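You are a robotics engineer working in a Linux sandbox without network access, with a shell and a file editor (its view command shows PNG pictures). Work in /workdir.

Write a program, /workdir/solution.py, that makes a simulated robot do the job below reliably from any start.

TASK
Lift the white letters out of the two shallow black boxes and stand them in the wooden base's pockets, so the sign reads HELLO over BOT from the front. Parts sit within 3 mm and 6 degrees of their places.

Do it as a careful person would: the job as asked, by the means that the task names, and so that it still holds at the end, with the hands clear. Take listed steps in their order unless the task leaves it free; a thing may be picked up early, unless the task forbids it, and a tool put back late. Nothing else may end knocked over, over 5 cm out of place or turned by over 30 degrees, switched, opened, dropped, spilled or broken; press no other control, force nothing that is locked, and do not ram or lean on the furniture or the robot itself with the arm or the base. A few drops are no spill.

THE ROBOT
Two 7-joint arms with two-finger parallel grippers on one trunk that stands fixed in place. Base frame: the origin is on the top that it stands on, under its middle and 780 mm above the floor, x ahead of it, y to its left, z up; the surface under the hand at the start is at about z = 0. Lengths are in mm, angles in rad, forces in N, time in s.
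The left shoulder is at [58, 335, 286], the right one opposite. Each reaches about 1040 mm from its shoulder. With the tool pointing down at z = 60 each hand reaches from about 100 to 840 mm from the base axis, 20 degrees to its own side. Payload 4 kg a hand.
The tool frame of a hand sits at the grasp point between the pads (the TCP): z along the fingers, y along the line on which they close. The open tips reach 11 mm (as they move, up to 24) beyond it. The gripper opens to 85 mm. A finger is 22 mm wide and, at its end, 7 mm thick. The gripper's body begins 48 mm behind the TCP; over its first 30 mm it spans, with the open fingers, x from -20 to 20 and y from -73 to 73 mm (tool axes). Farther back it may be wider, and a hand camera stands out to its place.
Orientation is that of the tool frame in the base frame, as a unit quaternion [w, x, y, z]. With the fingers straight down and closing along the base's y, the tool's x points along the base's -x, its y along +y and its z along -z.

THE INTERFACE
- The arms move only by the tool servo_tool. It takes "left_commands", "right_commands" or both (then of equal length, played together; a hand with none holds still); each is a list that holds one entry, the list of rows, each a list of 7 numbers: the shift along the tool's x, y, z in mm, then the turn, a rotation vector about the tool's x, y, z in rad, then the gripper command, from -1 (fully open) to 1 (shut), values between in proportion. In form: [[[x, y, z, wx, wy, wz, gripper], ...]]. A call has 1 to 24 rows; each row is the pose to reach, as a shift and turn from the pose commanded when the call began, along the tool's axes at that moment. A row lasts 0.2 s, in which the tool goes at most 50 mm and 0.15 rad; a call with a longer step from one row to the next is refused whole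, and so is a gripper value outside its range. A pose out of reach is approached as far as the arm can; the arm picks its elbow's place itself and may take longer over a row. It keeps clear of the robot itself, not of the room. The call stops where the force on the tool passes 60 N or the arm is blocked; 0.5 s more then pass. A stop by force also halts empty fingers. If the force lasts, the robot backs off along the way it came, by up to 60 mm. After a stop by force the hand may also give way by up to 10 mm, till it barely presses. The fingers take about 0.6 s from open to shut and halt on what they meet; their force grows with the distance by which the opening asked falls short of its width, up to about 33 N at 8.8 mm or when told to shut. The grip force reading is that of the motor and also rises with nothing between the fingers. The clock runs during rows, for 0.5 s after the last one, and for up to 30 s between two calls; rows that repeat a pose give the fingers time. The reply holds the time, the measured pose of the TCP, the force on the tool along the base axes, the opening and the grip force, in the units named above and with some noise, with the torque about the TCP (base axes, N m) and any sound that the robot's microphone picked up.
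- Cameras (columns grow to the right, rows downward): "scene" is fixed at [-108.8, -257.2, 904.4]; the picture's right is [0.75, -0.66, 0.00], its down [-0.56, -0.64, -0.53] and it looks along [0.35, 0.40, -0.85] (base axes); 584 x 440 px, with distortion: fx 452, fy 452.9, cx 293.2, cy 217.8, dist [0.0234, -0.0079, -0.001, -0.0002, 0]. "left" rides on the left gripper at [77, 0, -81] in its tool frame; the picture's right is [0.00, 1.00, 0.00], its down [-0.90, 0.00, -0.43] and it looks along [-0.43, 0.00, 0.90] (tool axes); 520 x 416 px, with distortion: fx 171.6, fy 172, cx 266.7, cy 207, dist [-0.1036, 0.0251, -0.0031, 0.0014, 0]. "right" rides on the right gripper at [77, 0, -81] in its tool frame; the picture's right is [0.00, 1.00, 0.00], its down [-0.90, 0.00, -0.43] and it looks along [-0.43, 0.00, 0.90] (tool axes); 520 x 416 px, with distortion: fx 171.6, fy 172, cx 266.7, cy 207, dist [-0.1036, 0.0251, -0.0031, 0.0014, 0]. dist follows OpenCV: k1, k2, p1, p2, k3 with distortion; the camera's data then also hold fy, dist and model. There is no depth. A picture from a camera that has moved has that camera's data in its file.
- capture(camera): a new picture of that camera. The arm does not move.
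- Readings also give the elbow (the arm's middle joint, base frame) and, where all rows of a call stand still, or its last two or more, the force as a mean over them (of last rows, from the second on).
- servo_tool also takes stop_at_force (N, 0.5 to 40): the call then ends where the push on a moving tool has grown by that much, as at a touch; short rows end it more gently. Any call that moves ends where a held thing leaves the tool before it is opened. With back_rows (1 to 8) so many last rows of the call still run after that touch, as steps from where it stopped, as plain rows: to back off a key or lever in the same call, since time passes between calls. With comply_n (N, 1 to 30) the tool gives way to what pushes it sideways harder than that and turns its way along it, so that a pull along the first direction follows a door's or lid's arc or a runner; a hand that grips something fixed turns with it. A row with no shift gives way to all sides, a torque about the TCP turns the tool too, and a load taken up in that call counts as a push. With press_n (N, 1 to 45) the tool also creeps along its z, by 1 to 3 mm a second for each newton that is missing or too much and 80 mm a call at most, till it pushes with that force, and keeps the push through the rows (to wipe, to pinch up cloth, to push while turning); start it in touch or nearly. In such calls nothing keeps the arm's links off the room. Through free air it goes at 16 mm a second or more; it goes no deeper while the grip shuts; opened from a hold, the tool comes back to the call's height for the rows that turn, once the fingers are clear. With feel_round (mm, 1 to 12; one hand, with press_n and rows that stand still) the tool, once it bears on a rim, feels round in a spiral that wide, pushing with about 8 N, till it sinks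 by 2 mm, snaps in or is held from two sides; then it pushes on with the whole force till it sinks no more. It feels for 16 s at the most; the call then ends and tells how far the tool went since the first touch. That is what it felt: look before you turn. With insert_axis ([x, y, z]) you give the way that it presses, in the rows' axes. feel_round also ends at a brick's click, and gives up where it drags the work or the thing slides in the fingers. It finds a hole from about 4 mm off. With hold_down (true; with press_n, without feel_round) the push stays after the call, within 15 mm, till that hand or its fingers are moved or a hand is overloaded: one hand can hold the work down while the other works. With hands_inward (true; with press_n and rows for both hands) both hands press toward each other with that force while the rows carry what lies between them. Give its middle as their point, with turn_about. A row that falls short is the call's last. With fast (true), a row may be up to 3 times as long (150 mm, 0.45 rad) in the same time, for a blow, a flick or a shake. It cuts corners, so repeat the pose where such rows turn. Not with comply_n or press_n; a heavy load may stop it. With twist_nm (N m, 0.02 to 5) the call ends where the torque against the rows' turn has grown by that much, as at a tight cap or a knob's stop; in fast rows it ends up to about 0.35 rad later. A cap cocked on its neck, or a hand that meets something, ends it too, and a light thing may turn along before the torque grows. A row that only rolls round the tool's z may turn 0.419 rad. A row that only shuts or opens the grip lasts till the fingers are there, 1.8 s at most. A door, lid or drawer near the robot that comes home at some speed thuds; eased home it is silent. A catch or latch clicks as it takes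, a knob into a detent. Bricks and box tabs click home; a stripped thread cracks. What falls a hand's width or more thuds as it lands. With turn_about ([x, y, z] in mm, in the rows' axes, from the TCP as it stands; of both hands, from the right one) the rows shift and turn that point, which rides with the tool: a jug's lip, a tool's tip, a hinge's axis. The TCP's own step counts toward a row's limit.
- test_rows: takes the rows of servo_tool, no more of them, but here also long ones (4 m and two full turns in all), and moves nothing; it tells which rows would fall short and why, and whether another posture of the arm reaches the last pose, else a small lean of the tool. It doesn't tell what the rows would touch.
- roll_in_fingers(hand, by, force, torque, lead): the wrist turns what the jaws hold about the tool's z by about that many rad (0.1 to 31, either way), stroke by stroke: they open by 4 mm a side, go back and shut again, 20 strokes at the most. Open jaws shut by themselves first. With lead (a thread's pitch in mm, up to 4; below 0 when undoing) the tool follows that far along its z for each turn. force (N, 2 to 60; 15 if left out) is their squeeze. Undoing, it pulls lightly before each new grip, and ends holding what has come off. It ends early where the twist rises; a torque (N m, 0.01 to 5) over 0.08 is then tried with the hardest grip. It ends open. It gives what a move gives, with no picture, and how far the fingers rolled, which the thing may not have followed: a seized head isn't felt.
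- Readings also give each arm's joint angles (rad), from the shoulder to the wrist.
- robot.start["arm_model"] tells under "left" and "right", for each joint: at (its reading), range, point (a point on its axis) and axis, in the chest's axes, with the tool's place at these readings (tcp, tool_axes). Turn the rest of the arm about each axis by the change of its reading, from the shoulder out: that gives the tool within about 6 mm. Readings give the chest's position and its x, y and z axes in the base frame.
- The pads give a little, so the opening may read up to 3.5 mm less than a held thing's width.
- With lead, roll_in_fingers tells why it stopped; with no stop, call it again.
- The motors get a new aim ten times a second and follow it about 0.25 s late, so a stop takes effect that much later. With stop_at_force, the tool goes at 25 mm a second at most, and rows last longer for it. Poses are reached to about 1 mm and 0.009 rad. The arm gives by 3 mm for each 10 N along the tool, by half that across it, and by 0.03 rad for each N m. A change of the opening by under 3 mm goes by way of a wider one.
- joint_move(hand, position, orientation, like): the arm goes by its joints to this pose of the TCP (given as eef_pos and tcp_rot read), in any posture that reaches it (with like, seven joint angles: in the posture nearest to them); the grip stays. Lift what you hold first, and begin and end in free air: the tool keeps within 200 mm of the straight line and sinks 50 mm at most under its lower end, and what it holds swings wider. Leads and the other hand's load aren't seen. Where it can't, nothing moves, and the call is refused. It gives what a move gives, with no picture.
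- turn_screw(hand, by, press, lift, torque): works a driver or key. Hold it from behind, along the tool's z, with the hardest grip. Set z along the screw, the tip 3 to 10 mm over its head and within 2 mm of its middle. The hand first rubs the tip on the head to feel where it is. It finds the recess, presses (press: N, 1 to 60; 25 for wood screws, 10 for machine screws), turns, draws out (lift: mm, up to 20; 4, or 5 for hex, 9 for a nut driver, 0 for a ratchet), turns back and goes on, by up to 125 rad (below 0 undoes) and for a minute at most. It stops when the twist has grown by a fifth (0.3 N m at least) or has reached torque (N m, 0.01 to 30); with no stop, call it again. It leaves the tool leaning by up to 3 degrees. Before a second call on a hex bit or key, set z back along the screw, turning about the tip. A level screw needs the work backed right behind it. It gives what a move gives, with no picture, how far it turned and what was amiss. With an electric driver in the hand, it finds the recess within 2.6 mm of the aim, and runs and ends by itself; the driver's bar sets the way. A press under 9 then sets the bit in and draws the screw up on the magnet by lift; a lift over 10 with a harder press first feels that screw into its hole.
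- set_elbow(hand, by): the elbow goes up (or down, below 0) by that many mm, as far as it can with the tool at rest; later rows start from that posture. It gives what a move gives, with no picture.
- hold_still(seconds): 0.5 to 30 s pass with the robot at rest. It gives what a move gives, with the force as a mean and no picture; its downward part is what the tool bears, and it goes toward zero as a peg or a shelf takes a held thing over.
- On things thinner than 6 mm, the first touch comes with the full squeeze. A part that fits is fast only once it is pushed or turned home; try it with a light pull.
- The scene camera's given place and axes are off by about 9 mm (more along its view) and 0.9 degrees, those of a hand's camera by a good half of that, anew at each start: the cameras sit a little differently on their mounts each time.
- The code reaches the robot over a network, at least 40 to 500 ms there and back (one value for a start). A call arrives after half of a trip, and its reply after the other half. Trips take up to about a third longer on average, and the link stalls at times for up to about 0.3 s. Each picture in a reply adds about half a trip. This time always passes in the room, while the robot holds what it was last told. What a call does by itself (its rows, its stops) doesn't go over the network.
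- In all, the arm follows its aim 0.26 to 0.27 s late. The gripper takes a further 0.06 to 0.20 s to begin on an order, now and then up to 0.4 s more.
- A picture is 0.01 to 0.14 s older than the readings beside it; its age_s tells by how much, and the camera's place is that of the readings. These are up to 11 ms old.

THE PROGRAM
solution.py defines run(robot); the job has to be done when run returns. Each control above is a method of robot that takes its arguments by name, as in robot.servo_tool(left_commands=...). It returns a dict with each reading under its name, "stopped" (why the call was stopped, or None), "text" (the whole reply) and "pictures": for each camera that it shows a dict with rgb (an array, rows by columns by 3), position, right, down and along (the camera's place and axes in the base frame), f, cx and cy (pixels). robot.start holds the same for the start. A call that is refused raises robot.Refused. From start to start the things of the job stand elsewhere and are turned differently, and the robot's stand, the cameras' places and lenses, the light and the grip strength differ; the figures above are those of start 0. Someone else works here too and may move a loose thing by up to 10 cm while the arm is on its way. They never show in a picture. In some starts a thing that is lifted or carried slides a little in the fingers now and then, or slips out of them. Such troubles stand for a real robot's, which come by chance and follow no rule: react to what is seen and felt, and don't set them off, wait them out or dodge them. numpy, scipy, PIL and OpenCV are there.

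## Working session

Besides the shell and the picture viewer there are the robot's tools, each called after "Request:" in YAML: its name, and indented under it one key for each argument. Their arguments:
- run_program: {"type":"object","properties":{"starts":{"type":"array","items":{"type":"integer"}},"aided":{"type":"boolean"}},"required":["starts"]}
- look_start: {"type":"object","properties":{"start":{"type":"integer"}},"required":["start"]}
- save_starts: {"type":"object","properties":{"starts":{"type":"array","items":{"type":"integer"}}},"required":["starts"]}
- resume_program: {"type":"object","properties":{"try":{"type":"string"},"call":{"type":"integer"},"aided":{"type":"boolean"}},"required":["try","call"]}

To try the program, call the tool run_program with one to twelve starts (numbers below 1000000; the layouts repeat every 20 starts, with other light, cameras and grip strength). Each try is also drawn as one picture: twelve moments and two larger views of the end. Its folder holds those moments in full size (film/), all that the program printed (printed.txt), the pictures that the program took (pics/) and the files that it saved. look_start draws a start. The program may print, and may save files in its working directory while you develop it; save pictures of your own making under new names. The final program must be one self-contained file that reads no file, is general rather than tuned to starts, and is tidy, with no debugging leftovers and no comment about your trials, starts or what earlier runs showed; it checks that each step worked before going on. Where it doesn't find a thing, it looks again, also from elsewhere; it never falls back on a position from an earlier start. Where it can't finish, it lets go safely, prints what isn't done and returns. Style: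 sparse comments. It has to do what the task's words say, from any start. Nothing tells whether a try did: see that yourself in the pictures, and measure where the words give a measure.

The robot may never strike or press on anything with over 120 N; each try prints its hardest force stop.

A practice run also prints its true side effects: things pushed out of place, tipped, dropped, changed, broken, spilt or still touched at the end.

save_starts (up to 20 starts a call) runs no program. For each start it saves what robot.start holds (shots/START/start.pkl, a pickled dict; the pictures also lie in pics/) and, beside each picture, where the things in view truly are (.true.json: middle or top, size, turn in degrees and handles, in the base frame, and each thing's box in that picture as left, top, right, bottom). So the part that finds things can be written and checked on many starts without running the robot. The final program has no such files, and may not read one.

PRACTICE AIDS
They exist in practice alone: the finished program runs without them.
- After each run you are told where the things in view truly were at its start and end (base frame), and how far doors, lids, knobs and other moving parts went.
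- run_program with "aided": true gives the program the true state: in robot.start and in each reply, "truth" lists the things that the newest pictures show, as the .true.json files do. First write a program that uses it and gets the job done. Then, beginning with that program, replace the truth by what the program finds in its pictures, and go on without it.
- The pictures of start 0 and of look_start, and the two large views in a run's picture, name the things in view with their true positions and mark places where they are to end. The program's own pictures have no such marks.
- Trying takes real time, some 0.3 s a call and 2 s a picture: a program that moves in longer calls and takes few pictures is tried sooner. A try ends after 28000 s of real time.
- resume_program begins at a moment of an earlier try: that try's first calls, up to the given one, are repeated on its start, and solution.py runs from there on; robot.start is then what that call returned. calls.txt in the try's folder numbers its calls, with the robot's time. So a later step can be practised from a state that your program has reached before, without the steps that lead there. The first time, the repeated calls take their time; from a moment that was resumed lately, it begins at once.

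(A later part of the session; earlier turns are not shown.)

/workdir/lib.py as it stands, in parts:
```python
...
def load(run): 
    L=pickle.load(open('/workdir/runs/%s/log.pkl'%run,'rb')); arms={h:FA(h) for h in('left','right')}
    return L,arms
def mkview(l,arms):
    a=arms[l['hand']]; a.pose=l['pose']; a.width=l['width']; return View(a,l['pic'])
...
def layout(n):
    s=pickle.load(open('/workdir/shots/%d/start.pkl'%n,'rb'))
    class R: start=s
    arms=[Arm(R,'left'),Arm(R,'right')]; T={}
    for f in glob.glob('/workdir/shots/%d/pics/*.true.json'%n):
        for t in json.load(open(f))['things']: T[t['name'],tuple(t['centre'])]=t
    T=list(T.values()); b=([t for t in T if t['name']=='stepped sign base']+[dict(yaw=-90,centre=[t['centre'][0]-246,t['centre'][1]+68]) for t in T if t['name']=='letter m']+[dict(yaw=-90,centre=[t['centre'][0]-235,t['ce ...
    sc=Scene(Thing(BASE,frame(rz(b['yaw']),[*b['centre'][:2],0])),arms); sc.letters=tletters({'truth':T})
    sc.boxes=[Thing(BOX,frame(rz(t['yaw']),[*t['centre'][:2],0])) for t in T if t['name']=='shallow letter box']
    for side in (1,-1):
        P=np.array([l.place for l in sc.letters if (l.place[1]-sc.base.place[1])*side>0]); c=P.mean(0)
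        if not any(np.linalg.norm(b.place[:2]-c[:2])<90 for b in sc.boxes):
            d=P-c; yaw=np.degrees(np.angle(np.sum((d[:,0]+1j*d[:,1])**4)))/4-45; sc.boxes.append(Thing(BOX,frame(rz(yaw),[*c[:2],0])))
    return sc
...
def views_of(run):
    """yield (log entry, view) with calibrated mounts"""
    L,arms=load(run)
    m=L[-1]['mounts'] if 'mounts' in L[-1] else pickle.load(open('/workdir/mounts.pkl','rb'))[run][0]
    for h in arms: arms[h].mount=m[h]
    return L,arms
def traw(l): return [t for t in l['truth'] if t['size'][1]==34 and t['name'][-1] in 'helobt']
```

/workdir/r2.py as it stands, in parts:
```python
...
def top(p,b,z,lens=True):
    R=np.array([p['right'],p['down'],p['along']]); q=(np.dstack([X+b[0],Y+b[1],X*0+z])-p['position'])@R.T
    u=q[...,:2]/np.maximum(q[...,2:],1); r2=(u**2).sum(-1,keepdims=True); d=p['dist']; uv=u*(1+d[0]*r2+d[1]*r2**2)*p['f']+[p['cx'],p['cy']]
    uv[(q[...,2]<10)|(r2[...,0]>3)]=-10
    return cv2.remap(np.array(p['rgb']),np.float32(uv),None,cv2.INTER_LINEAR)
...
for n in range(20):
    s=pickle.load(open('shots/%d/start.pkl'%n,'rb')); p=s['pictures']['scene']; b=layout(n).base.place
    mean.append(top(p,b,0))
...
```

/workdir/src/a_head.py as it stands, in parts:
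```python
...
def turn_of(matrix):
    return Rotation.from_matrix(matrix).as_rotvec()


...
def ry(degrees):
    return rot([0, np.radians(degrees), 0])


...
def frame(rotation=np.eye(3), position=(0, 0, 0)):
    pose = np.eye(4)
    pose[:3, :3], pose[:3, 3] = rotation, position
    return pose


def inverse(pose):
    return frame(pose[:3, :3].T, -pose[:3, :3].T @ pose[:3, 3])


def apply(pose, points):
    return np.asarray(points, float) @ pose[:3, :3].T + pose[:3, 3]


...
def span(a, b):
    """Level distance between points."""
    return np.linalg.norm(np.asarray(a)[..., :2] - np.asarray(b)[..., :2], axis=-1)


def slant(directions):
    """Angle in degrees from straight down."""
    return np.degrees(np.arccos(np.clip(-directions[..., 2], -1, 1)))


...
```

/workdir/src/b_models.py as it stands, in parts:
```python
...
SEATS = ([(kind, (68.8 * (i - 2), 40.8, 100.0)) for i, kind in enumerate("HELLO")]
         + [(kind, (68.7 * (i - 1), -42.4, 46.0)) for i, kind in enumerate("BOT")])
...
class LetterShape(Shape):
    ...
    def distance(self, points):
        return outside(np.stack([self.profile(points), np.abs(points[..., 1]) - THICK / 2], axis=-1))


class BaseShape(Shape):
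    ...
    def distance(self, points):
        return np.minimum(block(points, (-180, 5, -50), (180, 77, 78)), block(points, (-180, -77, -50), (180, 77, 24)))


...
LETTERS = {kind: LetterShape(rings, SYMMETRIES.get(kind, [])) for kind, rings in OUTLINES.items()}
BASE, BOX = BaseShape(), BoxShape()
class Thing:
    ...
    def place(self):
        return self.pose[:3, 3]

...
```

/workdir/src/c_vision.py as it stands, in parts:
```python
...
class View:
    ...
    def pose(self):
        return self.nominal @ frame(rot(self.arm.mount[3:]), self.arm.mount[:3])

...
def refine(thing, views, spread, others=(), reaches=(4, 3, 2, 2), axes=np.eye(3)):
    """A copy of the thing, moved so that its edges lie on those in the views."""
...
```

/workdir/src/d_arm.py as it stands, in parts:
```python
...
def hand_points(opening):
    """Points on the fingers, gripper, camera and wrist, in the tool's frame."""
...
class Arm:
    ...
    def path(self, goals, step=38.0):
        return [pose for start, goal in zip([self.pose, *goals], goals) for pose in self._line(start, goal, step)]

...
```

View /workdir/runs/012_start510/film.png

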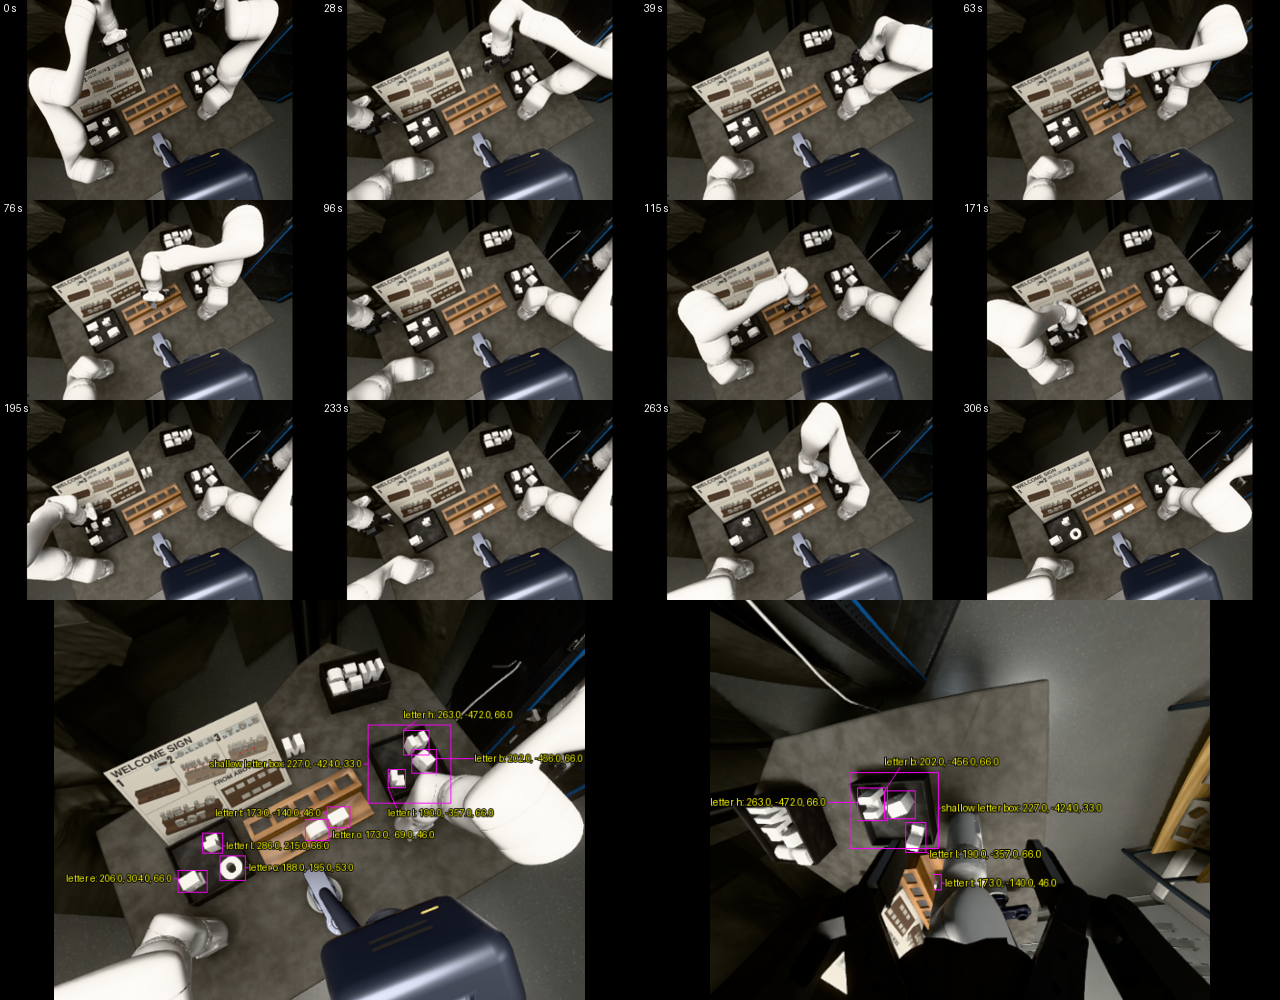

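```bash
cd /workdir && cat > c2.py <<'E'
from lib import *
def show(run,n,pos,w):
    L,arms=views_of(run); l=[l for l in L if l['n']<=n][-1]
    T=frame(l['pose'][:3,:3],pos); h=hand_points(w); H=apply(T,h)
    print(run,n,'tool z',T[:3,2].round(2),'x',T[:3,0].round(2),'lean',slant(T[:3,2]).round(),'wrist',(T[:3,3]-330*T[:3,2]).round())
    things=[Thing(BASE,l['base'],'base')]+[Thing(BOX,b,'box') for b in l['boxes']]+[Thing(LETTERS[k],p,k) for k,p,s in l['letters']]
    for t in things:
        d=t.distance(H)
        if d.min()<40: print('  ',t.kind,t.place.round(),d.min().round(1),h[d.argmin()].round())
    print('   lowest',H[:,2].min().round(1),h[H[:,2].argmin()])
    print('   truth',[(t['name'],t['centre']) for t in l['truth']])
    return L,l,T
show('012_start510',98,[222.5,202.9,131.9],60)
L,l,T=show('012_start517',137,[252.3,-269.7,109.7],45)
s=pickle.load(open('shots/10/start.pkl','rb')); print(s['arm_model']['left'])
class R: start=s
a=Arm(R,'left'); print(a.shoulder,a.lengths)
E
python c2.py; sed -n 112,132p runs/012_start517/trace.txt | cut -c1-200
```

```text
012_start510 98 tool z [ 0.83 -0.   -0.56] x [ 0.56 -0.    0.83] lean 56.0 wrist [-52. 203. 315.]
   lowest 112.0 [-11.    37.5   19.34]
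   truth [('letter h', [263.0, -472.0, 66.0]), ('letter e', [206.0, 304.0, 66.0]), ('letter l', [190.0, -357.0, 66.0]), ('letter l', [282.0, 212.0, 66.0]), ('letter o', [173.0, -69.0, 46.0]), ('letter b', [202.0, -456.0, 66.0]), ('letter o', [246.0, 203.0, 122.0]), ('letter t', [173.0, -140.0, 46.0]), ('shallow letter box', [242.0, 245.0, 33.0]), ('sign leaflet', [450.0, 135.0, 133.0]), ('stepped sign base', [215.0, -70.0, 39.0]), ('letter m', [461.0, -138.0, 30.0])]
012_start517 137 tool z [ 0.1  -0.86 -0.5 ] x [-0.07  0.49 -0.87] lean 60.0 wrist [218.  15. 273.]
   box [ 290. -250.    0.] 2.6 [ 99.  22. -59.]
   H [ 315. -270.   66.] 1.0 [11. 30. 16.]
   B [ 254. -296.   66.] 4.2 [  4. -22.  22.]
   O [272.  79.  46.] 39.6 [ 99.  22. -59.]
   lowest 52.8 [ 99.  22. -59.]
   truth [('letter h', [316.0, -271.0, 66.0]), ('letter e', [188.0, 415.0, 66.0]), ('letter l', [356.0, 10.0, 100.0]), ('letter l', [295.0, 378.0, 66.0]), ('letter o', [216.0, 357.0, 66.0]), ('letter b', [254.0, -297.0, 66.0]), ('letter o', [273.0, 79.0, 46.0]), ('letter t', [273.0, 12.0, 46.0]), ('shallow letter box', [291.0, -250.0, 33.0]), ('stepped sign base', [315.0, 80.0, 39.0]), ('letter a', [640.0, -264.0, 72.0]), ('shallow letter box', [244.0, 409.0, 33.0]), ('letter r', [641.0, -204.0, 72.0]), ('letter w', [659.0, -334.0, 72.0]), ('letter box', [666.0, -283.0, 47.0]), ('letter m', [561.0, 12.0, 30.0])]
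{'at': [0.80233, 0.58277, 0.12008, 0.8765, -0.0665, 1.68512, 2.43229], 'range': [[-3.05433, 3.05433], [-2.19911, 2.19911], [-3.05433, 3.05433], [0.03491, 2.53073], [-3.05433, 3.05433], [-2.04204, 2.04204], [-3.05433, 3.05433]], 'point': [[60.0, 330.0, -128.3], [63.9, 333.7, 0.0], [148.9, 254.9, 175.7], [225.3, 166.8, 350.9], [378.2, 27.1, 374.4], [458.0, -41.6, 386.5], [457.9, -41.8, 219.0]], 'axis': [[0.0, 0.0, -1.0], [0.719, 0.695, 0.0], [0.3824, -0.3957, 0.835], [0.6443, 0.7619, 0.0659], [0.7537, -0.6472, 0.1143], [0.6515, 0.7586, 0.0], [0.0002, -0.0002, -1.0]], 'slides': [False, False, False, False, False, False, False], 'tcp': [457.9, -41.8, 77.0], 'tool_axes': [[-1.0, 0.0002, -0.0002], [0.0002, 1.0, -0.0002], [0.0002, -0.0002, -1.0]]}
[ 60.07 329.99 285.9 ] [420.76 314.33 309.5 ]
127 t367 r servo_tool<creep<insert<put<put [356.   18.7 108.8] w34 F[ 0.9 -0.1 -0.2] J[ 0.9  0.6  0.   1.8 -0.   0.8 -2.4] ["stopped in row 6 (right hand): the force on the tool changed by as much as 
   hold [8.  0.  8.5] 0.0
129 t370 r servo_tool<grip<let_go<put<put [355.9  18.8 108.8] w41 F[0.  0.9 0.1] J[ 0.9  0.6  0.   1.8 -0.   0.8 -2.4] 
130 t372 r servo_tool<move<let_go<put<put [354.7  18.4 170.1] w41 F[ 0.1 -0.5  0.6] J[ 0.9  0.5  0.   1.7 -0.   1.  -2.4] 
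   recheck L [356.1   9.5  99.9] 3 True
   FLIP B [-1.   0.  -0.2]
   == right B [ 253.9 -296.    65.7] -> None [ 248.5 -216.4   61.6] grasp [-25.9   0.   31.1] 34 lean 60.0
132 t384 r servo_tool<move<travel<pick [ 300.4 -133.3  193.4] w45 F[ 0.2 -0.1 -0.8] J[ 0.2  0.6 -0.4  1.7 -0.   1.4 -0.5] 
133 t389 r servo_tool<move<travel<pick [ 251.8 -270.2  209.3] w45 F[0.5 0.2 1.1] J[ 0.6  0.7 -0.7  2.1  0.6  1.7 -0.1] 
134 t392 r joint_move<swing<straighten<travel<pick [ 251.7 -270.2  218.7] w45 F[0.3 0.4 0.3] J[ 1.1  0.5 -0.   2.1  0.5  1.5  0.3] 
135 t393 r servo_tool<move<travel<pick [ 250.  -270.1  167.8] w45 F[ 0.4 -0.4 -0.6] J[ 1.1  0.7 -0.   2.1  0.5  1.4  0.2] 
137 t398 r servo_tool<creep<pick [ 252.3 -269.7  109.7] w45 F[-1.   0.1  1.3] J[ 1.1  0.8 -0.   2.1  0.5  1.2  0.1] ["stopped in row 18 (right hand): the force on the tool changed by as much as was as
138 t401 r servo_tool<move<free_hand [ 249.8 -270.6  171.1] w45 F[-0.3  0.9  0.4] J[ 1.1  0.7 -0.   2.1  0.5  1.4  0.2] 
   review [ 253.9 -296.    65.7]
139 t406 r servo_tool<move<travel<look<look_round [ 262.9 -296.5  200.3] w85 F[-0.1 -0.3  0.3] J[ 0.4  0.3  0.3  2.1 -0.1  1.3  0.1] 
140 t410 r servo_tool<move<travel<look<look_round [ 268.5 -308.5  195.2] w85 F[ 0.  -0.1  0.2] J[ 0.4  0.   0.5  2.3 -0.1  1.  -0.5] 
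142 t414 r servo_tool<move<travel<look<look_round [ 268.1 -283.5  195.3] w85 F[ 0.5 -0.7 -0.4] J[0.5 0.1 0.2 2.2 0.1 1.  0.4] 
144 t419 r servo_tool<move<travel<look<look_round [ 244.  -278.8  196.3] w85 F[-0.4  0.2  0.3] J[ 0.7 -0.1  0.2  2.4  0.3  0.9  1.3] 
   recheck H [ 315.3 -270.4   66. ] None True
   recheck B [ 253.9 -296.2   66.2] None True
   found [('H', [315.0, -270.0, 66.0], 0.68, 1), ('B', [254.0, -296.0, 66.0], 0.67, 1), ('E', [187.0, 415.0, 66.0], 0.77, 1), ('O', [215.0, 358.0, 66.0], 0.79, 0), ('L', [295.0, 379.0, 66.0], 0.73, 0)
```

```bash
cd /workdir && cat > h1.py <<'E'
from lib import *
import json
from PIL import Image
tiles=[]
for n in range(20):
    s=pickle.load(open('shots/%d/start.pkl'%n,'rb'))
    class R: start=s
    arms=[Arm(R,'left'),Arm(R,'right')]
    for cam in ('scene','left','right'):
        p=s['pictures'][cam]; Rm=np.array([p['right'],p['down'],p['along']]); K=np.array([[p['f'],0,p['cx']],[0,p['fy'],p['cy']],[0,0,1]])
        for a in arms:
            if a.name==cam: continue
            def proj(P):
                loc=(apply(a.pose,P)-p['position'])@Rm.T
                return cv2.projectPoints(loc,np.zeros(3),np.zeros(3),K,np.array(p['dist']))[0][:,0],loc[:,2]
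            c,d=proj(np.array([[30,0,-110.]])); h,w=p['rgb'].shape[:2]
            if d[0]>80 and 40<c[0,0]<w-40 and 40<c[0,1]<h-40:
                r=int(p['f']*170/d[0]); z=480/(2*r)
                im=cv2.copyMakeBorder(np.uint8((p['rgb']/255)**.55*255),r,r,r,r,cv2.BORDER_CONSTANT); ci=c[0].astype(int)
                im=cv2.resize(im[ci[1]:ci[1]+2*r,ci[0]:ci[0]+2*r],(480,480),interpolation=cv2.INTER_CUBIC)
                H=hand_points(85.); px,_=proj(H[-(72+27):])
                for i,q in enumerate(px): cv2.circle(im,tuple(np.int32((q-ci+r+.5)*z)),2,(255,0,0) if i>=72 else (0,200,0),-1)
                eye=apply(inverse(a.pose),p['position'])
                cv2.putText(im,'%d %s %s %s'%(n,cam,a.name,eye.round()),(2,14),0,.45,(255,255,0)); tiles.append((r,im))
tiles.sort(key=lambda t:-t[0]); print(len(tiles),[t[0] for t in tiles])
T=[t[1] for t in tiles[:9]]; Image.fromarray(np.vstack([np.hstack(T[i:i+3]) for i in range(0,9,3)])).save('h1.png')
E
python h1.py
```

```text
21 [132, 130, 128, 122, 122, 119, 118, 115, 115, 114, 109, 109, 107, 105, 105, 104, 94, 89, 86, 80, 61]
```

View /workdir/h1.png

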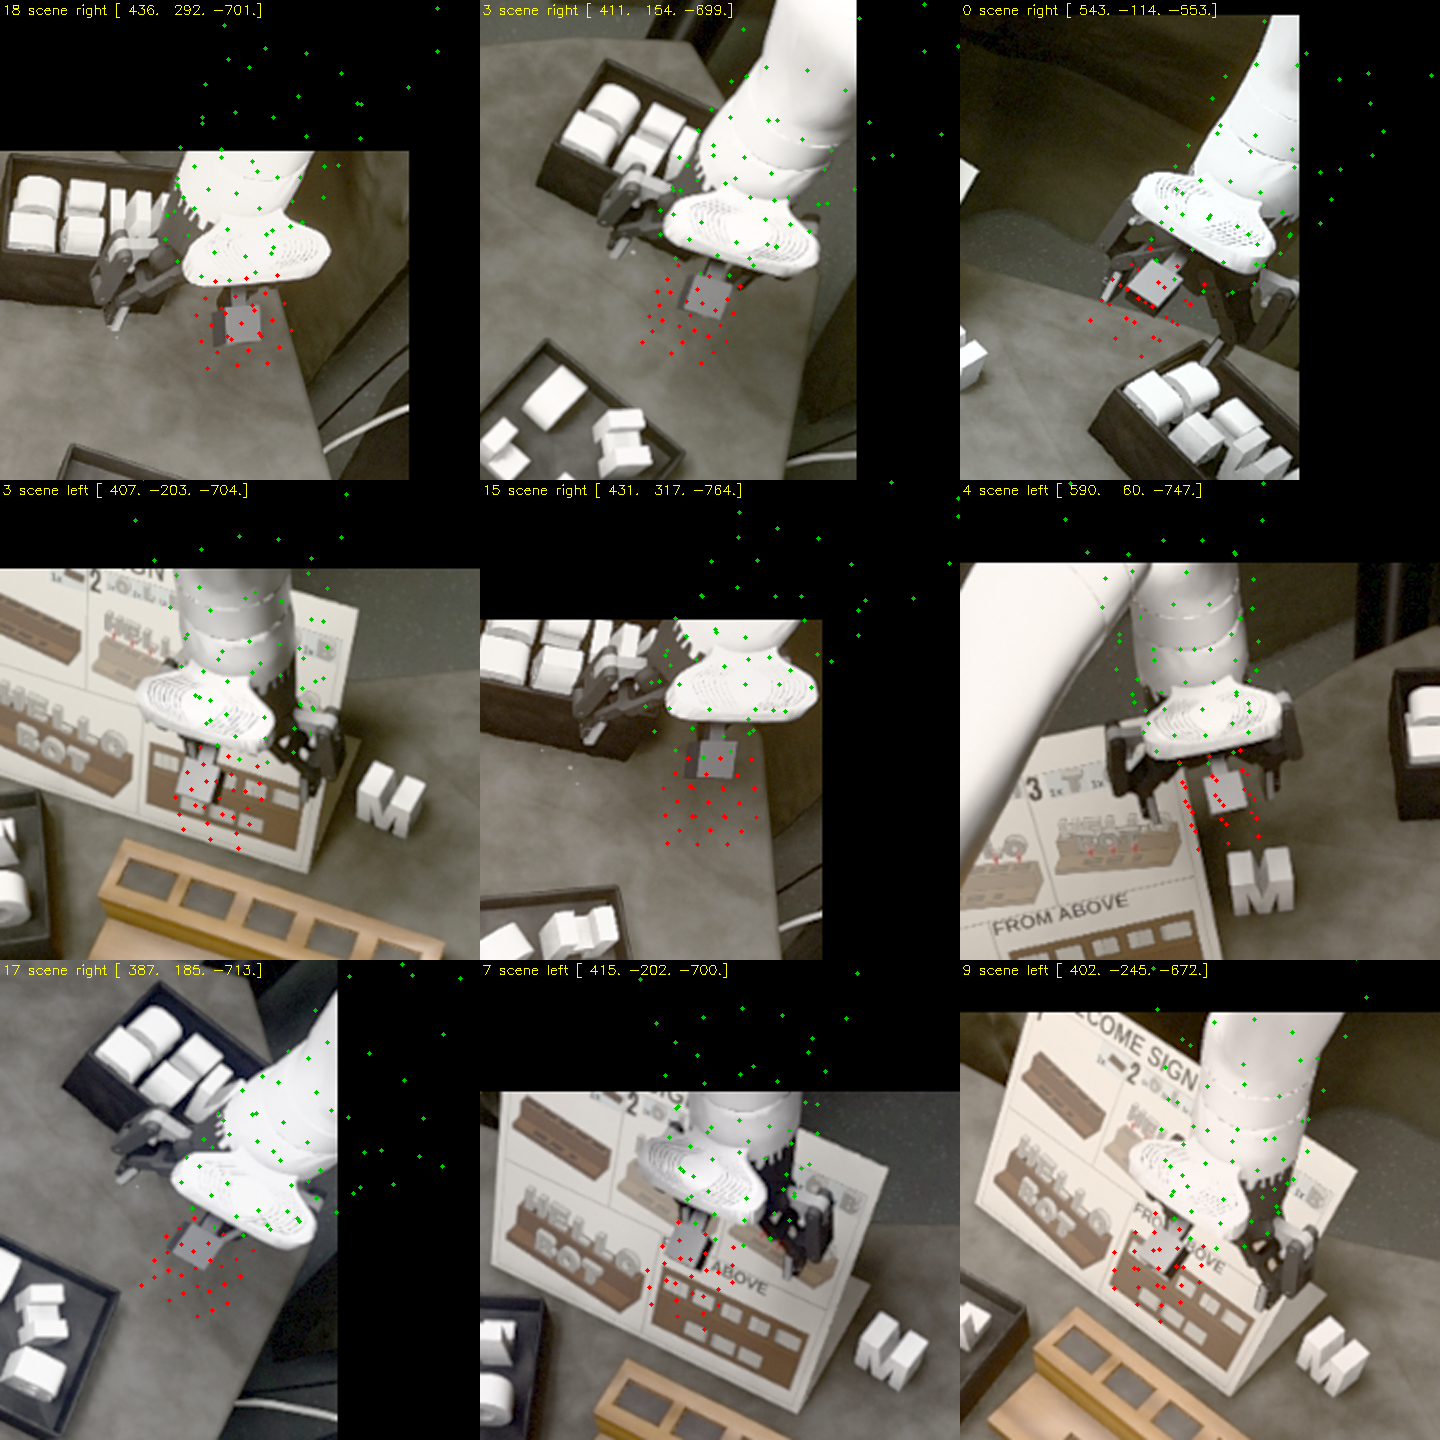

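```bash
cd /workdir && cat fin.py; cat > o2.py <<'E'
from lib import *
import sys,os
def rollfit(pose,views,others):
    out=[]
    for a in (-36,-24,-12,0,12,24,36):
        f=refine(Thing(LETTERS['O'],pose@frame(ry(a)),'O'),views,(3,3,2,3,10,3),others,(3,2,2,2),axes=pose[:3,:3])
        e=inverse(pose)@f.pose; out.append((round(f.score),round(np.degrees(turn_of(e[:3,:3]))[1],1),round(f.match,2),round(e[2,3],1)))
    return out
for run in sorted(glob.glob('runs/01[012]_*')):
    if not os.path.exists(run+'/log.pkl'): continue
    L,arms=views_of(run[5:]); I=[l for l in L if 'inspect' in l['tag']]
    groups=[]
    for l in I:
        if not groups or l['n']-groups[-1][-1]['n']>12: groups.append([])
        groups[-1].append(l)
    for g in groups:
        views=[mkview(l,arms) for l in g]; l=g[0]; B=Thing(BASE,l['base']); lets=[Thing(LETTERS[k],p,k) for k,p,s in l['letters']]
        for t,(k,p,s) in zip(lets,l['letters']):
            if k=='O' and s is not None:
                tr=[(x['tilt']) for x in traw(l) if span(x['centre'],p[:3,3])<15] if l['truth'] else None
                r=rollfit(B.pose@frame(np.eye(3),SEATS[s][1]),views,[B]+[o for o in lets if o is not t])
                print(run[5:],l['n'],len(views),'seat',s,'true',tr,'best',max(r),'zero',r[3],flush=True)
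E
python o2.py
```

```text
import sys
from lib import *
for run in sys.argv[1:]:
    L=pickle.load(open(run+'/log.pkl','rb')); T={}
    for l in L[-6:]:
        for t in l['truth'] or []: T[t['name'],round(t['centre'][0]/30),round(t['centre'][1]/30)]=t
    B=[t for l in L for t in l['truth'] if t['name']=='stepped sign base']; b=B[-1]
    P=frame(rz(b['yaw']),[*b['centre'][:2],0]); out=[]
    for t in T.values():
        if t['size'][1]==34 and t['name'][-1] in 'helobt':
            p=apply(inverse(P),t['centre']); s=min(range(8),key=lambda s:np.linalg.norm(p-SEATS[s][1]))
            out.append((s,'%s%s t%s'%(SEATS[s][0],(p-SEATS[s][1]).round(1)[:2],t['tilt'])))
    est=apply(inverse(P),L[-1]['base'][:3,3])
    print(run[-3:],b['centre'][:2],b['yaw'],'est',est[:2].round(1),round(heading(L[-1]['base'][:3,0])-b['yaw'],2),' '.join(o for _,o in sorted(out)))
print(t)
010_start314 298 6 seat 6 true [0] best (457, np.float64(-1.2), np.float64(0.79), np.float64(0.4)) zero (453, np.float64(-0.4), np.float64(0.79), np.float64(0.4))
010_start314 298 6 seat 4 true [0] best (453, np.float64(-2.5), np.float64(0.78), np.float64(0.3)) zero (447, np.float64(-1.5), np.float64(0.77), np.float64(0.4))
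010_start315 471 6 seat 6 true [0] best (347, np.float64(3.3), np.float64(0.7), np.float64(0.2)) zero (345, np.float64(2.0), np.float64(0.7), np.float64(0.1))
010_start315 471 6 seat 4 true [164] best (429, np.float64(-17.9), np.float64(0.74), np.float64(0.1)) zero (404, np.float64(-17.1), np.float64(0.73), np.float64(0.1))
010_start315 523 6 seat 4 true [180] best (411, np.float64(-4.3), np.float64(0.73), np.float64(-0.5)) zero (400, np.float64(-2.6), np.float64(0.72), np.float64(-0.5))
010_start315 523 6 seat 6 true [0] best (369, np.float64(-4.2), np.float64(0.72), np.float64(0.1)) zero (362, np.float64(-1.5), np.float64(0.72), np.float64(-0.0))
010_start316 249 6 seat 6 true [0] best (445, np.float64(1.5), np.float64(0.78), np.float64(0.6)) zero (439, np.float64(-0.2), np.float64(0.77), np.float64(0.6))
010_start316 249 6 seat 4 true [0] best (461, np.float64(-2.6), np.float64(0.77), np.float64(0.1)) zero (447, np.float64(-1.3), np.float64(0.76), np.float64(0.1))
010_start318 389 6 seat 6 true [0] best (347, np.float64(0.7), np.float64(0.7), np.float64(0.3)) zero (347, np.float64(0.7), np.float64(0.7), np.float64(0.3))
010_start318 389 6 seat 4 true [0] best (434, np.float64(-4.1), np.float64(0.76), np.float64(0.3)) zero (430, np.float64(-1.6), np.float64(0.75), np.float64(0.3))
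010_start319 279 6 seat 6 true [0] best (388, np.float64(5.7), np.float64(0.75), np.float64(0.1)) zero (380, np.float64(2.8), np.float64(0.74), np.float64(-0.1))
010_start319 279 6 seat 4 true [0] best (369, np.float64(0.6), np.float64(0.7), np.float64(-0.3)) zero (369, np.float64(0.6), np.float64(0.7), np.float64(-0.3))
011_start400 213 6 seat 4 true None best (368, np.float64(-1.2), np.float64(0.73), np.float64(0.0)) zero (363, np.float64(2.3), np.float64(0.73), np.float64(0.0))
011_start400 213 6 seat 6 true None best (317, np.float64(-0.8), np.float64(0.68), np.float64(0.1)) zero (317, np.float64(-0.8), np.float64(0.68), np.float64(0.1))
011_start402 208 6 seat 6 true None best (422, np.float64(0.4), np.float64(0.76), np.float64(-0.0)) zero (422, np.float64(0.4), np.float64(0.76), np.float64(-0.0))
011_start402 208 6 seat 4 true None best (435, np.float64(1.1), np.float64(0.77), np.float64(-0.1)) zero (422, np.float64(-2.8), np.float64(0.76), np.float64(-0.2))
011_start403 209 6 seat 6 true None best (415, np.float64(-3.6), np.float64(0.73), np.float64(-0.4)) zero (402, np.float64(-1.6), np.float64(0.72), np.float64(-0.4))
011_start403 209 6 seat 4 true None best (365, np.float64(-4.6), np.float64(0.71), np.float64(-0.5)) zero (365, np.float64(-4.6), np.float64(0.71), np.float64(-0.5))
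011_start405 205 6 seat 4 true None best (576, np.float64(-1.0), np.float64(0.83), np.float64(0.2)) zero (567, np.float64(0.2), np.float64(0.83), np.float64(0.2))
011_start405 205 6 seat 6 true None best (472, np.float64(-1.5), np.float64(0.77), np.float64(0.4)) zero (470, np.float64(1.2), np.float64(0.77), np.float64(0.4))
011_start408 200 6 seat 6 true None best (258, np.float64(0.8), np.float64(0.63), np.float64(-0.1)) zero (258, np.float64(0.8), np.float64(0.63), np.float64(-0.1))
011_start408 200 6 seat 4 true None best (417, np.float64(-2.0), np.float64(0.74), np.float64(-0.6)) zero (417, np.float64(-2.0), np.float64(0.74), np.float64(-0.6))
011_start412 232 6 seat 4 true None best (419, np.float64(-0.5), np.float64(0.74), np.float64(0.2)) zero (418, np.float64(0.0), np.float64(0.74), np.float64(0.2))
011_start412 232 6 seat 6 true None best (408, np.float64(1.4), np.float64(0.75), np.float64(-0.2)) zero (408, np.float64(-1.3), np.float64(0.75), np.float64(-0.2))
011_start415 223 6 seat 6 true None best (410, np.float64(-0.4), np.float64(0.76), np.float64(0.4)) zero (410, np.float64(-0.4), np.float64(0.76), np.float64(0.4))
011_start415 223 6 seat 4 true None best (501, np.float64(-5.6), np.float64(0.81), np.float64(0.1)) zero (496, np.float64(-1.8), np.float64(0.8), np.float64(0.1))
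011_start415 254 6 seat 4 true None best (507, np.float64(-5.2), np.float64(0.81), np.float64(0.0)) zero (501, np.float64(-2.1), np.float64(0.8), np.float64(0.1))
011_start415 254 6 seat 6 true None best (408, np.float64(1.2), np.float64(0.75), np.float64(0.4)) zero (405, np.float64(-0.1), np.float64(0.75), np.float64(0.4))
011_start418 195 6 seat 6 true None best (450, np.float64(-0.4), np.float64(0.78), np.float64(0.1)) zero (450, np.float64(-0.4), np.float64(0.78), np.float64(0.1))
011_start418 195 6 seat 4 true None best (560, np.float64(-1.1), np.float64(0.82), np.float64(0.5)) zero (560, np.float64(-1.1), np.float64(0.82), np.float64(0.5))
012_start501 229 6 seat 4 true [0] best (390, np.float64(-2.6), np.float64(0.72), np.float64(-0.4)) zero (376, np.float64(-0.7), np.float64(0.71), np.float64(-0.3))
012_start501 229 6 seat 6 true [180] best (240, np.float64(3.5), np.float64(0.62), np.float64(0.2)) zero (235, np.float64(0.9), np.float64(0.61), np.float64(0.1))
012_start504 298 6 seat 6 true [0] best (164, np.float64(-1.9), np.float64(0.57), np.float64(0.1)) zero (164, np.float64(-1.9), np.float64(0.57), np.float64(0.1))
012_start504 298 6 seat 4 true [0] best (227, np.float64(-1.8), np.float64(0.61), np.float64(-0.1)) zero (218, np.float64(-0.6), np.float64(0.6), np.float64(-0.1))
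012_start506 424 6 seat 6 true [0] best (434, np.float64(-1.2), np.float64(0.76), np.float64(0.1)) zero (428, np.float64(-0.0), np.float64(0.75), np.float64(0.1))
012_start506 424 6 seat 4 true [163] best (478, np.float64(-17.6), np.float64(0.81), np.float64(0.7)) zero (465, np.float64(-15.8), np.float64(0.81), np.float64(0.7))
012_start506 458 6 seat 6 true [0] best (439, np.float64(-1.6), np.float64(0.77), np.float64(0.3)) zero (437, np.float64(-0.4), np.float64(0.76), np.float64(0.3))
012_start506 458 6 seat 4 true [164] best (496, np.float64(-15.9), np.float64(0.82), np.float64(0.6)) zero (487, np.float64(-14.4), np.float64(0.82), np.float64(0.6))
012_start506 492 6 seat 6 true [0] best (414, np.float64(-1.5), np.float64(0.75), np.float64(0.2)) zero (409, np.float64(-0.5), np.float64(0.74), np.float64(0.2))
012_start506 492 6 seat 4 true [164] best (477, np.float64(-19.1), np.float64(0.81), np.float64(0.5)) zero (470, np.float64(-15.0), np.float64(0.8), np.float64(0.6))
012_start507 340 6 seat 6 true [0] best (458, np.float64(0.3), np.float64(0.78), np.float64(0.3)) zero (458, np.float64(0.3), np.float64(0.78), np.float64(0.3))
012_start507 340 6 seat 4 true [0] best (538, np.float64(-5.0), np.float64(0.8), np.float64(0.2)) zero (532, np.float64(-2.1), np.float64(0.79), np.float64(0.2))
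012_start507 375 6 seat 4 true [0] best (530, np.float64(-5.1), np.float64(0.8), np.float64(0.2)) zero (515, np.float64(-1.3), np.float64(0.79), np.float64(0.2))
012_start507 375 6 seat 6 true [0] best (479, np.float64(-4.6), np.float64(0.79), np.float64(0.1)) zero (475, np.float64(0.9), np.float64(0.79), np.float64(0.2))
012_start509 283 6 seat 6 true [0] best (214, np.float64(-4.7), np.float64(0.6), np.float64(0.3)) zero (210, np.float64(-1.6), np.float64(0.6), np.float64(0.2))
012_start509 283 6 seat 4 true [0] best (327, np.float64(-1.0), np.float64(0.69), np.float64(0.1)) zero (327, np.float64(-1.0), np.float64(0.69), np.float64(0.1))
012_start513 326 6 seat 6 true [0] best (240, np.float64(-3.4), np.float64(0.63), np.float64(-0.1)) zero (229, np.float64(0.8), np.float64(0.63), np.float64(-0.2))
012_start513 326 6 seat 4 true [0] best (362, np.float64(1.7), np.float64(0.71), np.float64(-0.3)) zero (352, np.float64(-0.5), np.float64(0.71), np.float64(-0.3))
012_start513 360 6 seat 6 true [0] best (259, np.float64(6.1), np.float64(0.64), np.float64(0.2)) zero (256, np.float64(0.4), np.float64(0.65), np.float64(-0.1))
012_start513 360 6 seat 4 true [0] best (355, np.float64(-0.7), np.float64(0.71), np.float64(-0.4)) zero (354, np.float64(-0.9), np.float64(0.71), np.float64(-0.5))
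012_start517 260 6 seat 6 true [0] best (352, np.float64(-2.3), np.float64(0.71), np.float64(0.3)) zero (349, np.float64(-0.7), np.float64(0.71), np.float64(0.2))
012_start517 260 6 seat 4 true [0] best (405, np.float64(-1.1), np.float64(0.76), np.float64(0.2)) zero (405, np.float64(-1.1), np.float64(0.76), np.float64(0.2))
```

```bash
cd /workdir && awk '$1==423{p=1} p' runs/012_start506/trace.txt | grep -v "look<inspect\|look<<\|recheck [HELBT]" | cut -c1-170 | head -90; cat > o3.py <<'E'
from lib import *
L,arms=views_of('012_start506')
for l in L:
    if l['n']>420:
        O=[(p,s) for k,p,s in l['letters'] if k=='O' and p[2,3]>90]
        print(l['n'],l['tag'][:30],[(t['centre'],t['yaw'],t['tilt']) for t in traw(l) if t['name'][-1]=='o' and t['centre'][2]>90],[(p[:3,3].round(1),p[:3,2].round(2),s) for p,s in O], l['hold'] is not None and l['held'] and (l['pose']@l['hold'])[:3,2].round(2))
E
python o3.py
```

```text
   recheck O [272.3  79.3  46.1] 6 True
   recheck O [355.5 -62.9 100.5] None True
   == right O [355.5 -62.9 100.5] -> 4 [355.4 -58.4  99.9] grasp [-1.2  0.  13.9] 34 lean 11.0
438 t1465 r servo_tool<move<travel<pick [355.  -60.3 177.7] w45 F[ 0.2  0.1 -0.9] J[ 0.6  0.5 -0.4  1.7  0.3  1.1  0.5] ['hardest press of base, trunk or arm so far: 58 N
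439 t1466 r servo_tool<move<travel<pick [355.4 -59.9 171.8] w45 F[ 0.5  0.6 -0.2] J[ 0.6  0.5 -0.4  1.7  0.3  1.1  0.5] ['hardest press of base, trunk or arm so far: 58 N
441 t1470 r servo_tool<creep<pick [355.7 -60.5 114.7] w45 F[-0.4  0.1  0.2] J[ 0.6  0.6 -0.3  1.8  0.4  1.   0.4] ['hardest press of base, trunk or arm so far: 58 N', 'st
443 t1472 r servo_tool<grip<pick [355.9 -60.3 114.9] w34 F[0.7 0.7 0.6] J[ 0.6  0.6 -0.3  1.8  0.4  1.   0.4] ['hardest press of base, trunk or arm so far: 58 N', 'stops 
444 t1474 r servo_tool<move [355.8 -60.1 214.8] w34 F[-0.4  0.8 -0.3] J[ 0.6  0.4 -0.4  1.7  0.3  1.2  0.5] ['hardest press of base, trunk or arm so far: 58 N', 'stops so
   hold [ 4.1 -0.2 33.2] 16.3
446 t1476 r servo_tool<move<travel<put<put [355.7 -65.7 231.9] w34 F[ 0.2 -0.3  0.2] J[ 0.3  0.3 -0.4  1.8  0.1  1.   0.8] ['hardest press of base, trunk or arm so far: 5
447 t1478 r servo_tool<move<travel<put<put [355.1 -64.9 169.9] w34 F[-0.2  0.2 -0.3] J[ 0.4  0.4 -0.4  1.9  0.1  0.8  0.8] ['hardest press of base, trunk or arm so far: 5
   hold [ 4.1 -0.2 33.2] 0.2
449 t1480 r servo_tool<creep<insert<put<put [356.4 -65.3 146.4] w34 F[0.3 0.9 0.2] J[ 0.4  0.4 -0.4  2.   0.1  0.8  0.7] ['hardest press of base, trunk or arm so far: 58 
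450 t1482 r servo_tool<creep<insert<put<put [356.  -65.2 134. ] w34 F[ 0.8 -0.2  0.9] J[ 0.4  0.4 -0.4  2.   0.1  0.7  0.7] ['hardest press of base, trunk or arm so far: 
   hold [ 4.1 -0.2 33.2] 0.2
452 t1484 r servo_tool<grip<let_go<put<put [355.8 -65.1 133.8] w41 F[ 0.6  0.3 -0.5] J[ 0.4  0.4 -0.4  2.   0.1  0.7  0.7] ['hardest press of base, trunk or arm so far: 5
453 t1486 r servo_tool<move<let_go<put<put [355.1 -65.5 171. ] w41 F[-0.6  0.5 -0.3] J[ 0.4  0.4 -0.4  1.9  0.1  0.8  0.7] ['hardest press of base, trunk or arm so far: 5
   recheck O [355.  -60.5  99.9] 4 True
   recheck O [272.2  79.3  46.1] 6 True
   recheck O [355.  -61.  100.5] None True
   == right O [355.  -61.  100.5] -> 4 [355.4 -58.4  99.9] grasp [-1.2  0.  13.9] 34 lean 10.0
472 t1524 r servo_tool<move<travel<pick [355.2 -59.6 176.6] w45 F[ 0.  -0.3  0.2] J[ 0.6  0.5 -0.4  1.7  0.3  1.1  0.5] ['hardest press of base, trunk or arm so far: 58 N
473 t1525 r servo_tool<move<travel<pick [355.5 -58.7 170.8] w45 F[0.7 0.7 0.5] J[ 0.6  0.5 -0.4  1.7  0.3  1.1  0.5] ['hardest press of base, trunk or arm so far: 58 N', 
475 t1529 r servo_tool<creep<pick [355.1 -58.4 114.9] w45 F[0.1 0.2 0.5] J[ 0.6  0.6 -0.3  1.8  0.4  0.9  0.4] ['hardest press of base, trunk or arm so far: 58 N', 'stops
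477 t1531 r servo_tool<grip<pick [355.2 -58.4 115. ] w34 F[1.1 0.2 0.5] J[ 0.6  0.6 -0.3  1.8  0.4  0.9  0.4] ['hardest press of base, trunk or arm so far: 58 N', 'stops 
478 t1533 r servo_tool<move [356.2 -57.8 214.2] w34 F[-0.1 -0.4 -0.7] J[ 0.6  0.4 -0.4  1.7  0.3  1.2  0.5] ['hardest press of base, trunk or arm so far: 58 N', 'stops so
   hold [ 2.5 -0.3 26.3] 14.7
480 t1535 r servo_tool<move<travel<put<put [356.2 -63.2 226.4] w34 F[ 0.1 -0.1  0.3] J[ 0.3  0.3 -0.4  1.8  0.1  1.   0.8] ['hardest press of base, trunk or arm so far: 5
481 t1536 r servo_tool<move<travel<put<put [356.  -63.7 163.6] w34 F[-0.4 -0.4 -0.9] J[ 0.3  0.4 -0.4  1.9  0.1  0.8  0.8] ['hardest press of base, trunk or arm so far: 5
   hold [ 2.5 -0.3 26.3] 0.1
483 t1539 r servo_tool<creep<insert<put<put [355.9 -63.2 139. ] w34 F[ 0.6  0.4 -0.5] J[ 0.4  0.4 -0.4  2.   0.1  0.7  0.7] ['hardest press of base, trunk or arm so far: 
484 t1541 r servo_tool<creep<insert<put<put [355.5 -62.8 126.4] w34 F[-0.6 -0.1  0.3] J[ 0.4  0.5 -0.4  2.   0.2  0.7  0.7] ['hardest press of base, trunk or arm so far: 
   hold [ 2.5 -0.3 26.3] 0.1
486 t1543 r servo_tool<grip<let_go<put<put [355.5 -62.9 126.4] w41 F[0.7 0.1 0.3] J[ 0.4  0.5 -0.4  2.   0.2  0.7  0.7] ['hardest press of base, trunk or arm so far: 58 N
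487 t1545 r servo_tool<move<let_go<put<put [355.9 -63.3 171. ] w41 F[ 0.2 -0.3 -0.9] J[ 0.3  0.4 -0.4  1.9  0.1  0.8  0.8] ['hardest press of base, trunk or arm so far: 5
   recheck O [355.6 -59.   99.9] 4 True
   recheck O [272.3  79.4  46.1] 6 True
   recheck O [355.4 -58.7 100.4] None True
   == right O [355.4 -58.7 100.4] -> 4 [355.4 -58.4  99.9] grasp [-1.2  0.  13.9] 34 lean 11.0
506 t1583 r servo_tool<move<travel<pick [354.8 -56.8 178. ] w45 F[-0.1  0.2  0.5] J[ 0.6  0.5 -0.4  1.7  0.3  1.1  0.5] ['hardest press of base, trunk or arm so far: 58 N
507 t1584 r servo_tool<move<travel<pick [355.1 -56.2 171.6] w45 F[0.3 0.4 0.6] J[ 0.6  0.5 -0.4  1.7  0.3  1.1  0.5] ['hardest press of base, trunk or arm so far: 58 N', 
509 t1588 r servo_tool<creep<pick [355.8 -56.3 114.5] w45 F[ 0.5  0.  -0.4] J[ 0.6  0.6 -0.3  1.8  0.4  1.   0.4] ['hardest press of base, trunk or arm so far: 58 N', 'st
511 t1590 r servo_tool<grip<pick [355.9 -56.2 114.7] w34 F[-0.6 -0.6 -0.8] J[ 0.6  0.6 -0.3  1.8  0.4  1.   0.4] ['hardest press of base, trunk or arm so far: 58 N', 'sto
512 t1592 r servo_tool<move [355.6 -55.9 214.6] w34 F[ 0.5  0.3 -0.4] J[ 0.6  0.4 -0.4  1.7  0.3  1.2  0.5] ['hardest press of base, trunk or arm so far: 58 N', 'stops so
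   hold [ 0.3  0.  13.9] 15.7
514 t1594 r servo_tool<move<travel<put<put [355.2 -60.4 214.1] w34 F[ 0.4  0.1 -1.1] J[ 0.3  0.3 -0.5  1.8  0.1  0.9  0.8] ['hardest press of base, trunk or arm so far: 5
515 t1596 r servo_tool<move<travel<put<put [355.3 -60.  151.5] w34 F[-0.5  0.1  0.2] J[ 0.4  0.4 -0.4  1.9  0.1  0.8  0.7] ['hardest press of base, trunk or arm so far: 5
   hold [ 0.3  0.  13.9] 0.1
517 t1598 r servo_tool<creep<insert<put<put [355.8 -59.9 126.4] w34 F[ 0.2 -0.2 -1. ] J[ 0.4  0.5 -0.4  2.   0.2  0.7  0.7] ['hardest press of base, trunk or arm so far: 
518 t1600 r servo_tool<creep<insert<put<put [355.8 -60.  114.8] w34 F[ 0.2 -0.8  0.3] J[ 0.4  0.5 -0.4  2.   0.2  0.6  0.7] ['hardest press of base, trunk or arm so far: 
   hold [ 0.3  0.  13.9] 0.1
520 t1602 r servo_tool<grip<let_go<put<put [355.6 -60.  114.6] w41 F[ 0.4  1.  -0.1] J[ 0.4  0.5 -0.4  2.   0.2  0.6  0.7] ['hardest press of base, trunk or arm so far: 5
521 t1604 r servo_tool<move<let_go<put<put [355.4 -59.6 171. ] w41 F[-0.7  1.   0.1] J[ 0.4  0.4 -0.4  1.9  0.1  0.8  0.7] ['hardest press of base, trunk or arm so far: 5
   recheck O [355.4 -59.2  99.9] 4 True
523 t1605 r servo_tool<move<free_hand<withdraw [355.4 -59.6 170.7] w41 F[-0.4  0.7  0. ] J[ 0.4  0.4 -0.4  1.9  0.1  0.8  0.7] ['hardest press of base, trunk or arm so fa
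524 t1609 r servo_tool<move<travel<park<withdraw [ 259.4 -329.7  319.9] w41 F[ 0.5 -0.4 -0.2] J[-0.1 -0.3 -0.   2.  -0.   1.4  0. ] ['hardest press of base, trunk or arm 
525 t1614 r servo_tool<move<park<withdraw [  24.2 -525.8  340.6] w85 F[ 0.  -0.3  0.7] J[-0.8 -0.4  0.6  2.   0.2  1.5 -0.4] ['hardest press of base, trunk or arm so far:
421 put<put [([356.0, -62.0, 100.0], -90.0, 163)] [(array([355.7, -56.8,  99.9]), array([ 0., -0.,  1.]), 4)] None
424 look<inspect [([356.0, -62.0, 100.0], -90.0, 163)] [(array([355.7, -56.8,  99.9]), array([ 0., -0.,  1.]), 4)] None
426 look<inspect [([356.0, -62.0, 100.0], -90.0, 163)] [(array([355.7, -56.8,  99.9]), array([ 0., -0.,  1.]), 4)] None
428 look<inspect [([356.0, -62.0, 100.0], -90.0, 163)] [(array([355.7, -56.8,  99.9]), array([ 0., -0.,  1.]), 4)] None
433 look<inspect [([356.0, -62.0, 100.0], -90.0, 163)] [(array([355.7, -56.8,  99.9]), array([ 0., -0.,  1.]), 4)] None
435 look<inspect [([356.0, -62.0, 100.0], -90.0, 163)] [(array([355.7, -56.8,  99.9]), array([ 0., -0.,  1.]), 4)] None
437 look<inspect [([356.0, -62.0, 100.0], -90.0, 163)] [(array([355.7, -56.8,  99.9]), array([ 0., -0.,  1.]), 4)] None
440 pick [([356.0, -62.0, 100.0], -90.0, 163)] [(array([355.5, -62.9, 100.5]), array([-0.  ,  0.28,  0.96]), None)] None
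442 pick [([356.0, -62.0, 100.0], -90.0, 163)] [(array([355.4, -62.8, 101.1]), array([-0.  ,  0.28,  0.96]), None)] None
445 track<check_hold [([356.0, -63.0, 181.0], -91.0, 143)] [] [-0.01  0.28  0.96]
448 track<check_hold<put<put [([355.0, -58.0, 137.0], -90.0, 159)] [] [0. 0. 1.]
451 track<insert<put<put [([356.0, -58.0, 101.0], -91.0, 159)] [] [0. 0. 1.]
454 put<put [([355.0, -61.0, 100.0], -90.0, 164)] [(array([355.4, -58.4,  99.9]), array([ 0., -0.,  1.]), 4)] None
458 look<inspect [([355.0, -61.0, 100.0], -90.0, 164)] [(array([355. , -60.5,  99.9]), array([ 0., -0.,  1.]), 4)] None
460 look<inspect [([355.0, -61.0, 100.0], -90.0, 164)] [(array([355. , -60.5,  99.9]), array([ 0., -0.,  1.]), 4)] None
462 look<inspect [([355.0, -61.0, 100.0], -90.0, 164)] [(array([355. , -60.5,  99.9]), array([ 0., -0.,  1.]), 4)] None
467 look<inspect [([355.0, -61.0, 100.0], -90.0, 164)] [(array([355. , -60.5,  99.9]), array([ 0., -0.,  1.]), 4)] None
469 look<inspect [([355.0, -61.0, 100.0], -90.0, 164)] [(array([355. , -60.5,  99.9]), array([ 0., -0.,  1.]), 4)] None
471 look<inspect [([355.0, -61.0, 100.0], -90.0, 164)] [(array([355. , -60.5,  99.9]), array([ 0., -0.,  1.]), 4)] None
474 pick [([355.0, -61.0, 100.0], -90.0, 164)] [(array([355. , -61. , 100.5]), array([-0.  ,  0.25,  0.97]), None)] None
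476 pick [([355.0, -61.0, 100.0], -90.0, 164)] [(array([355.1, -61. , 101.1]), array([-0.  ,  0.25,  0.97]), None)] None
479 track<check_hold [([356.0, -60.0, 188.0], -91.0, 149)] [] [-0.    0.25  0.97]
482 track<check_hold<put<put [([356.0, -59.0, 138.0], -91.0, 164)] [] [ 0. -0.  1.]
485 track<insert<put<put [([355.0, -58.0, 100.0], -91.0, 164)] [] [ 0. -0.  1.]
488 put<put [([356.0, -58.0, 100.0], -90.0, 164)] [(array([355.4, -58.4,  99.9]), array([ 0., -0.,  1.]), 4)] None
492 look<inspect [([356.0, -58.0, 100.0], -90.0, 164)] [(array([355.6, -59. ,  99.9]), array([ 0., -0.,  1.]), 4)] None
494 look<inspect [([356.0, -58.0, 100.0], -90.0, 164)] [(array([355.6, -59. ,  99.9]), array([ 0., -0.,  1.]), 4)] None
496 look<inspect [([356.0, -58.0, 100.0], -90.0, 164)] [(array([355.6, -59. ,  99.9]), array([ 0., -0.,  1.]), 4)] None
501 look<inspect [([356.0, -58.0, 100.0], -90.0, 164)] [(array([355.6, -59. ,  99.9]), array([ 0., -0.,  1.]), 4)] None
503 look<inspect [([356.0, -58.0, 100.0], -90.0, 164)] [(array([355.6, -59. ,  99.9]), array([ 0., -0.,  1.]), 4)] None
505 look<inspect [([356.0, -58.0, 100.0], -90.0, 164)] [(array([355.6, -59. ,  99.9]), array([ 0., -0.,  1.]), 4)] None
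508 pick [([356.0, -58.0, 100.0], -90.0, 164)] [(array([355.4, -58.7, 100.4]), array([0.  , 0.27, 0.96]), None)] None
510 pick [([356.0, -58.0, 100.0], -90.0, 164)] [(array([355.5, -59.1, 100.8]), array([0.  , 0.27, 0.96]), None)] None
513 track<check_hold [([355.0, -58.0, 200.0], -91.0, 164)] [] [0.   0.27 0.96]
516 track<check_hold<put<put [([355.0, -58.0, 137.0], -90.0, 179)] [] [ 0. -0.  1.]
519 track<insert<put<put [([356.0, -58.0, 100.0], -90.0, 179)] [] [ 0. -0.  1.]
522 put<put [([356.0, -58.0, 100.0], -90.0, 180)] [(array([355.4, -58.4,  99.9]), array([ 0., -0.,  1.]), 4)] None
```

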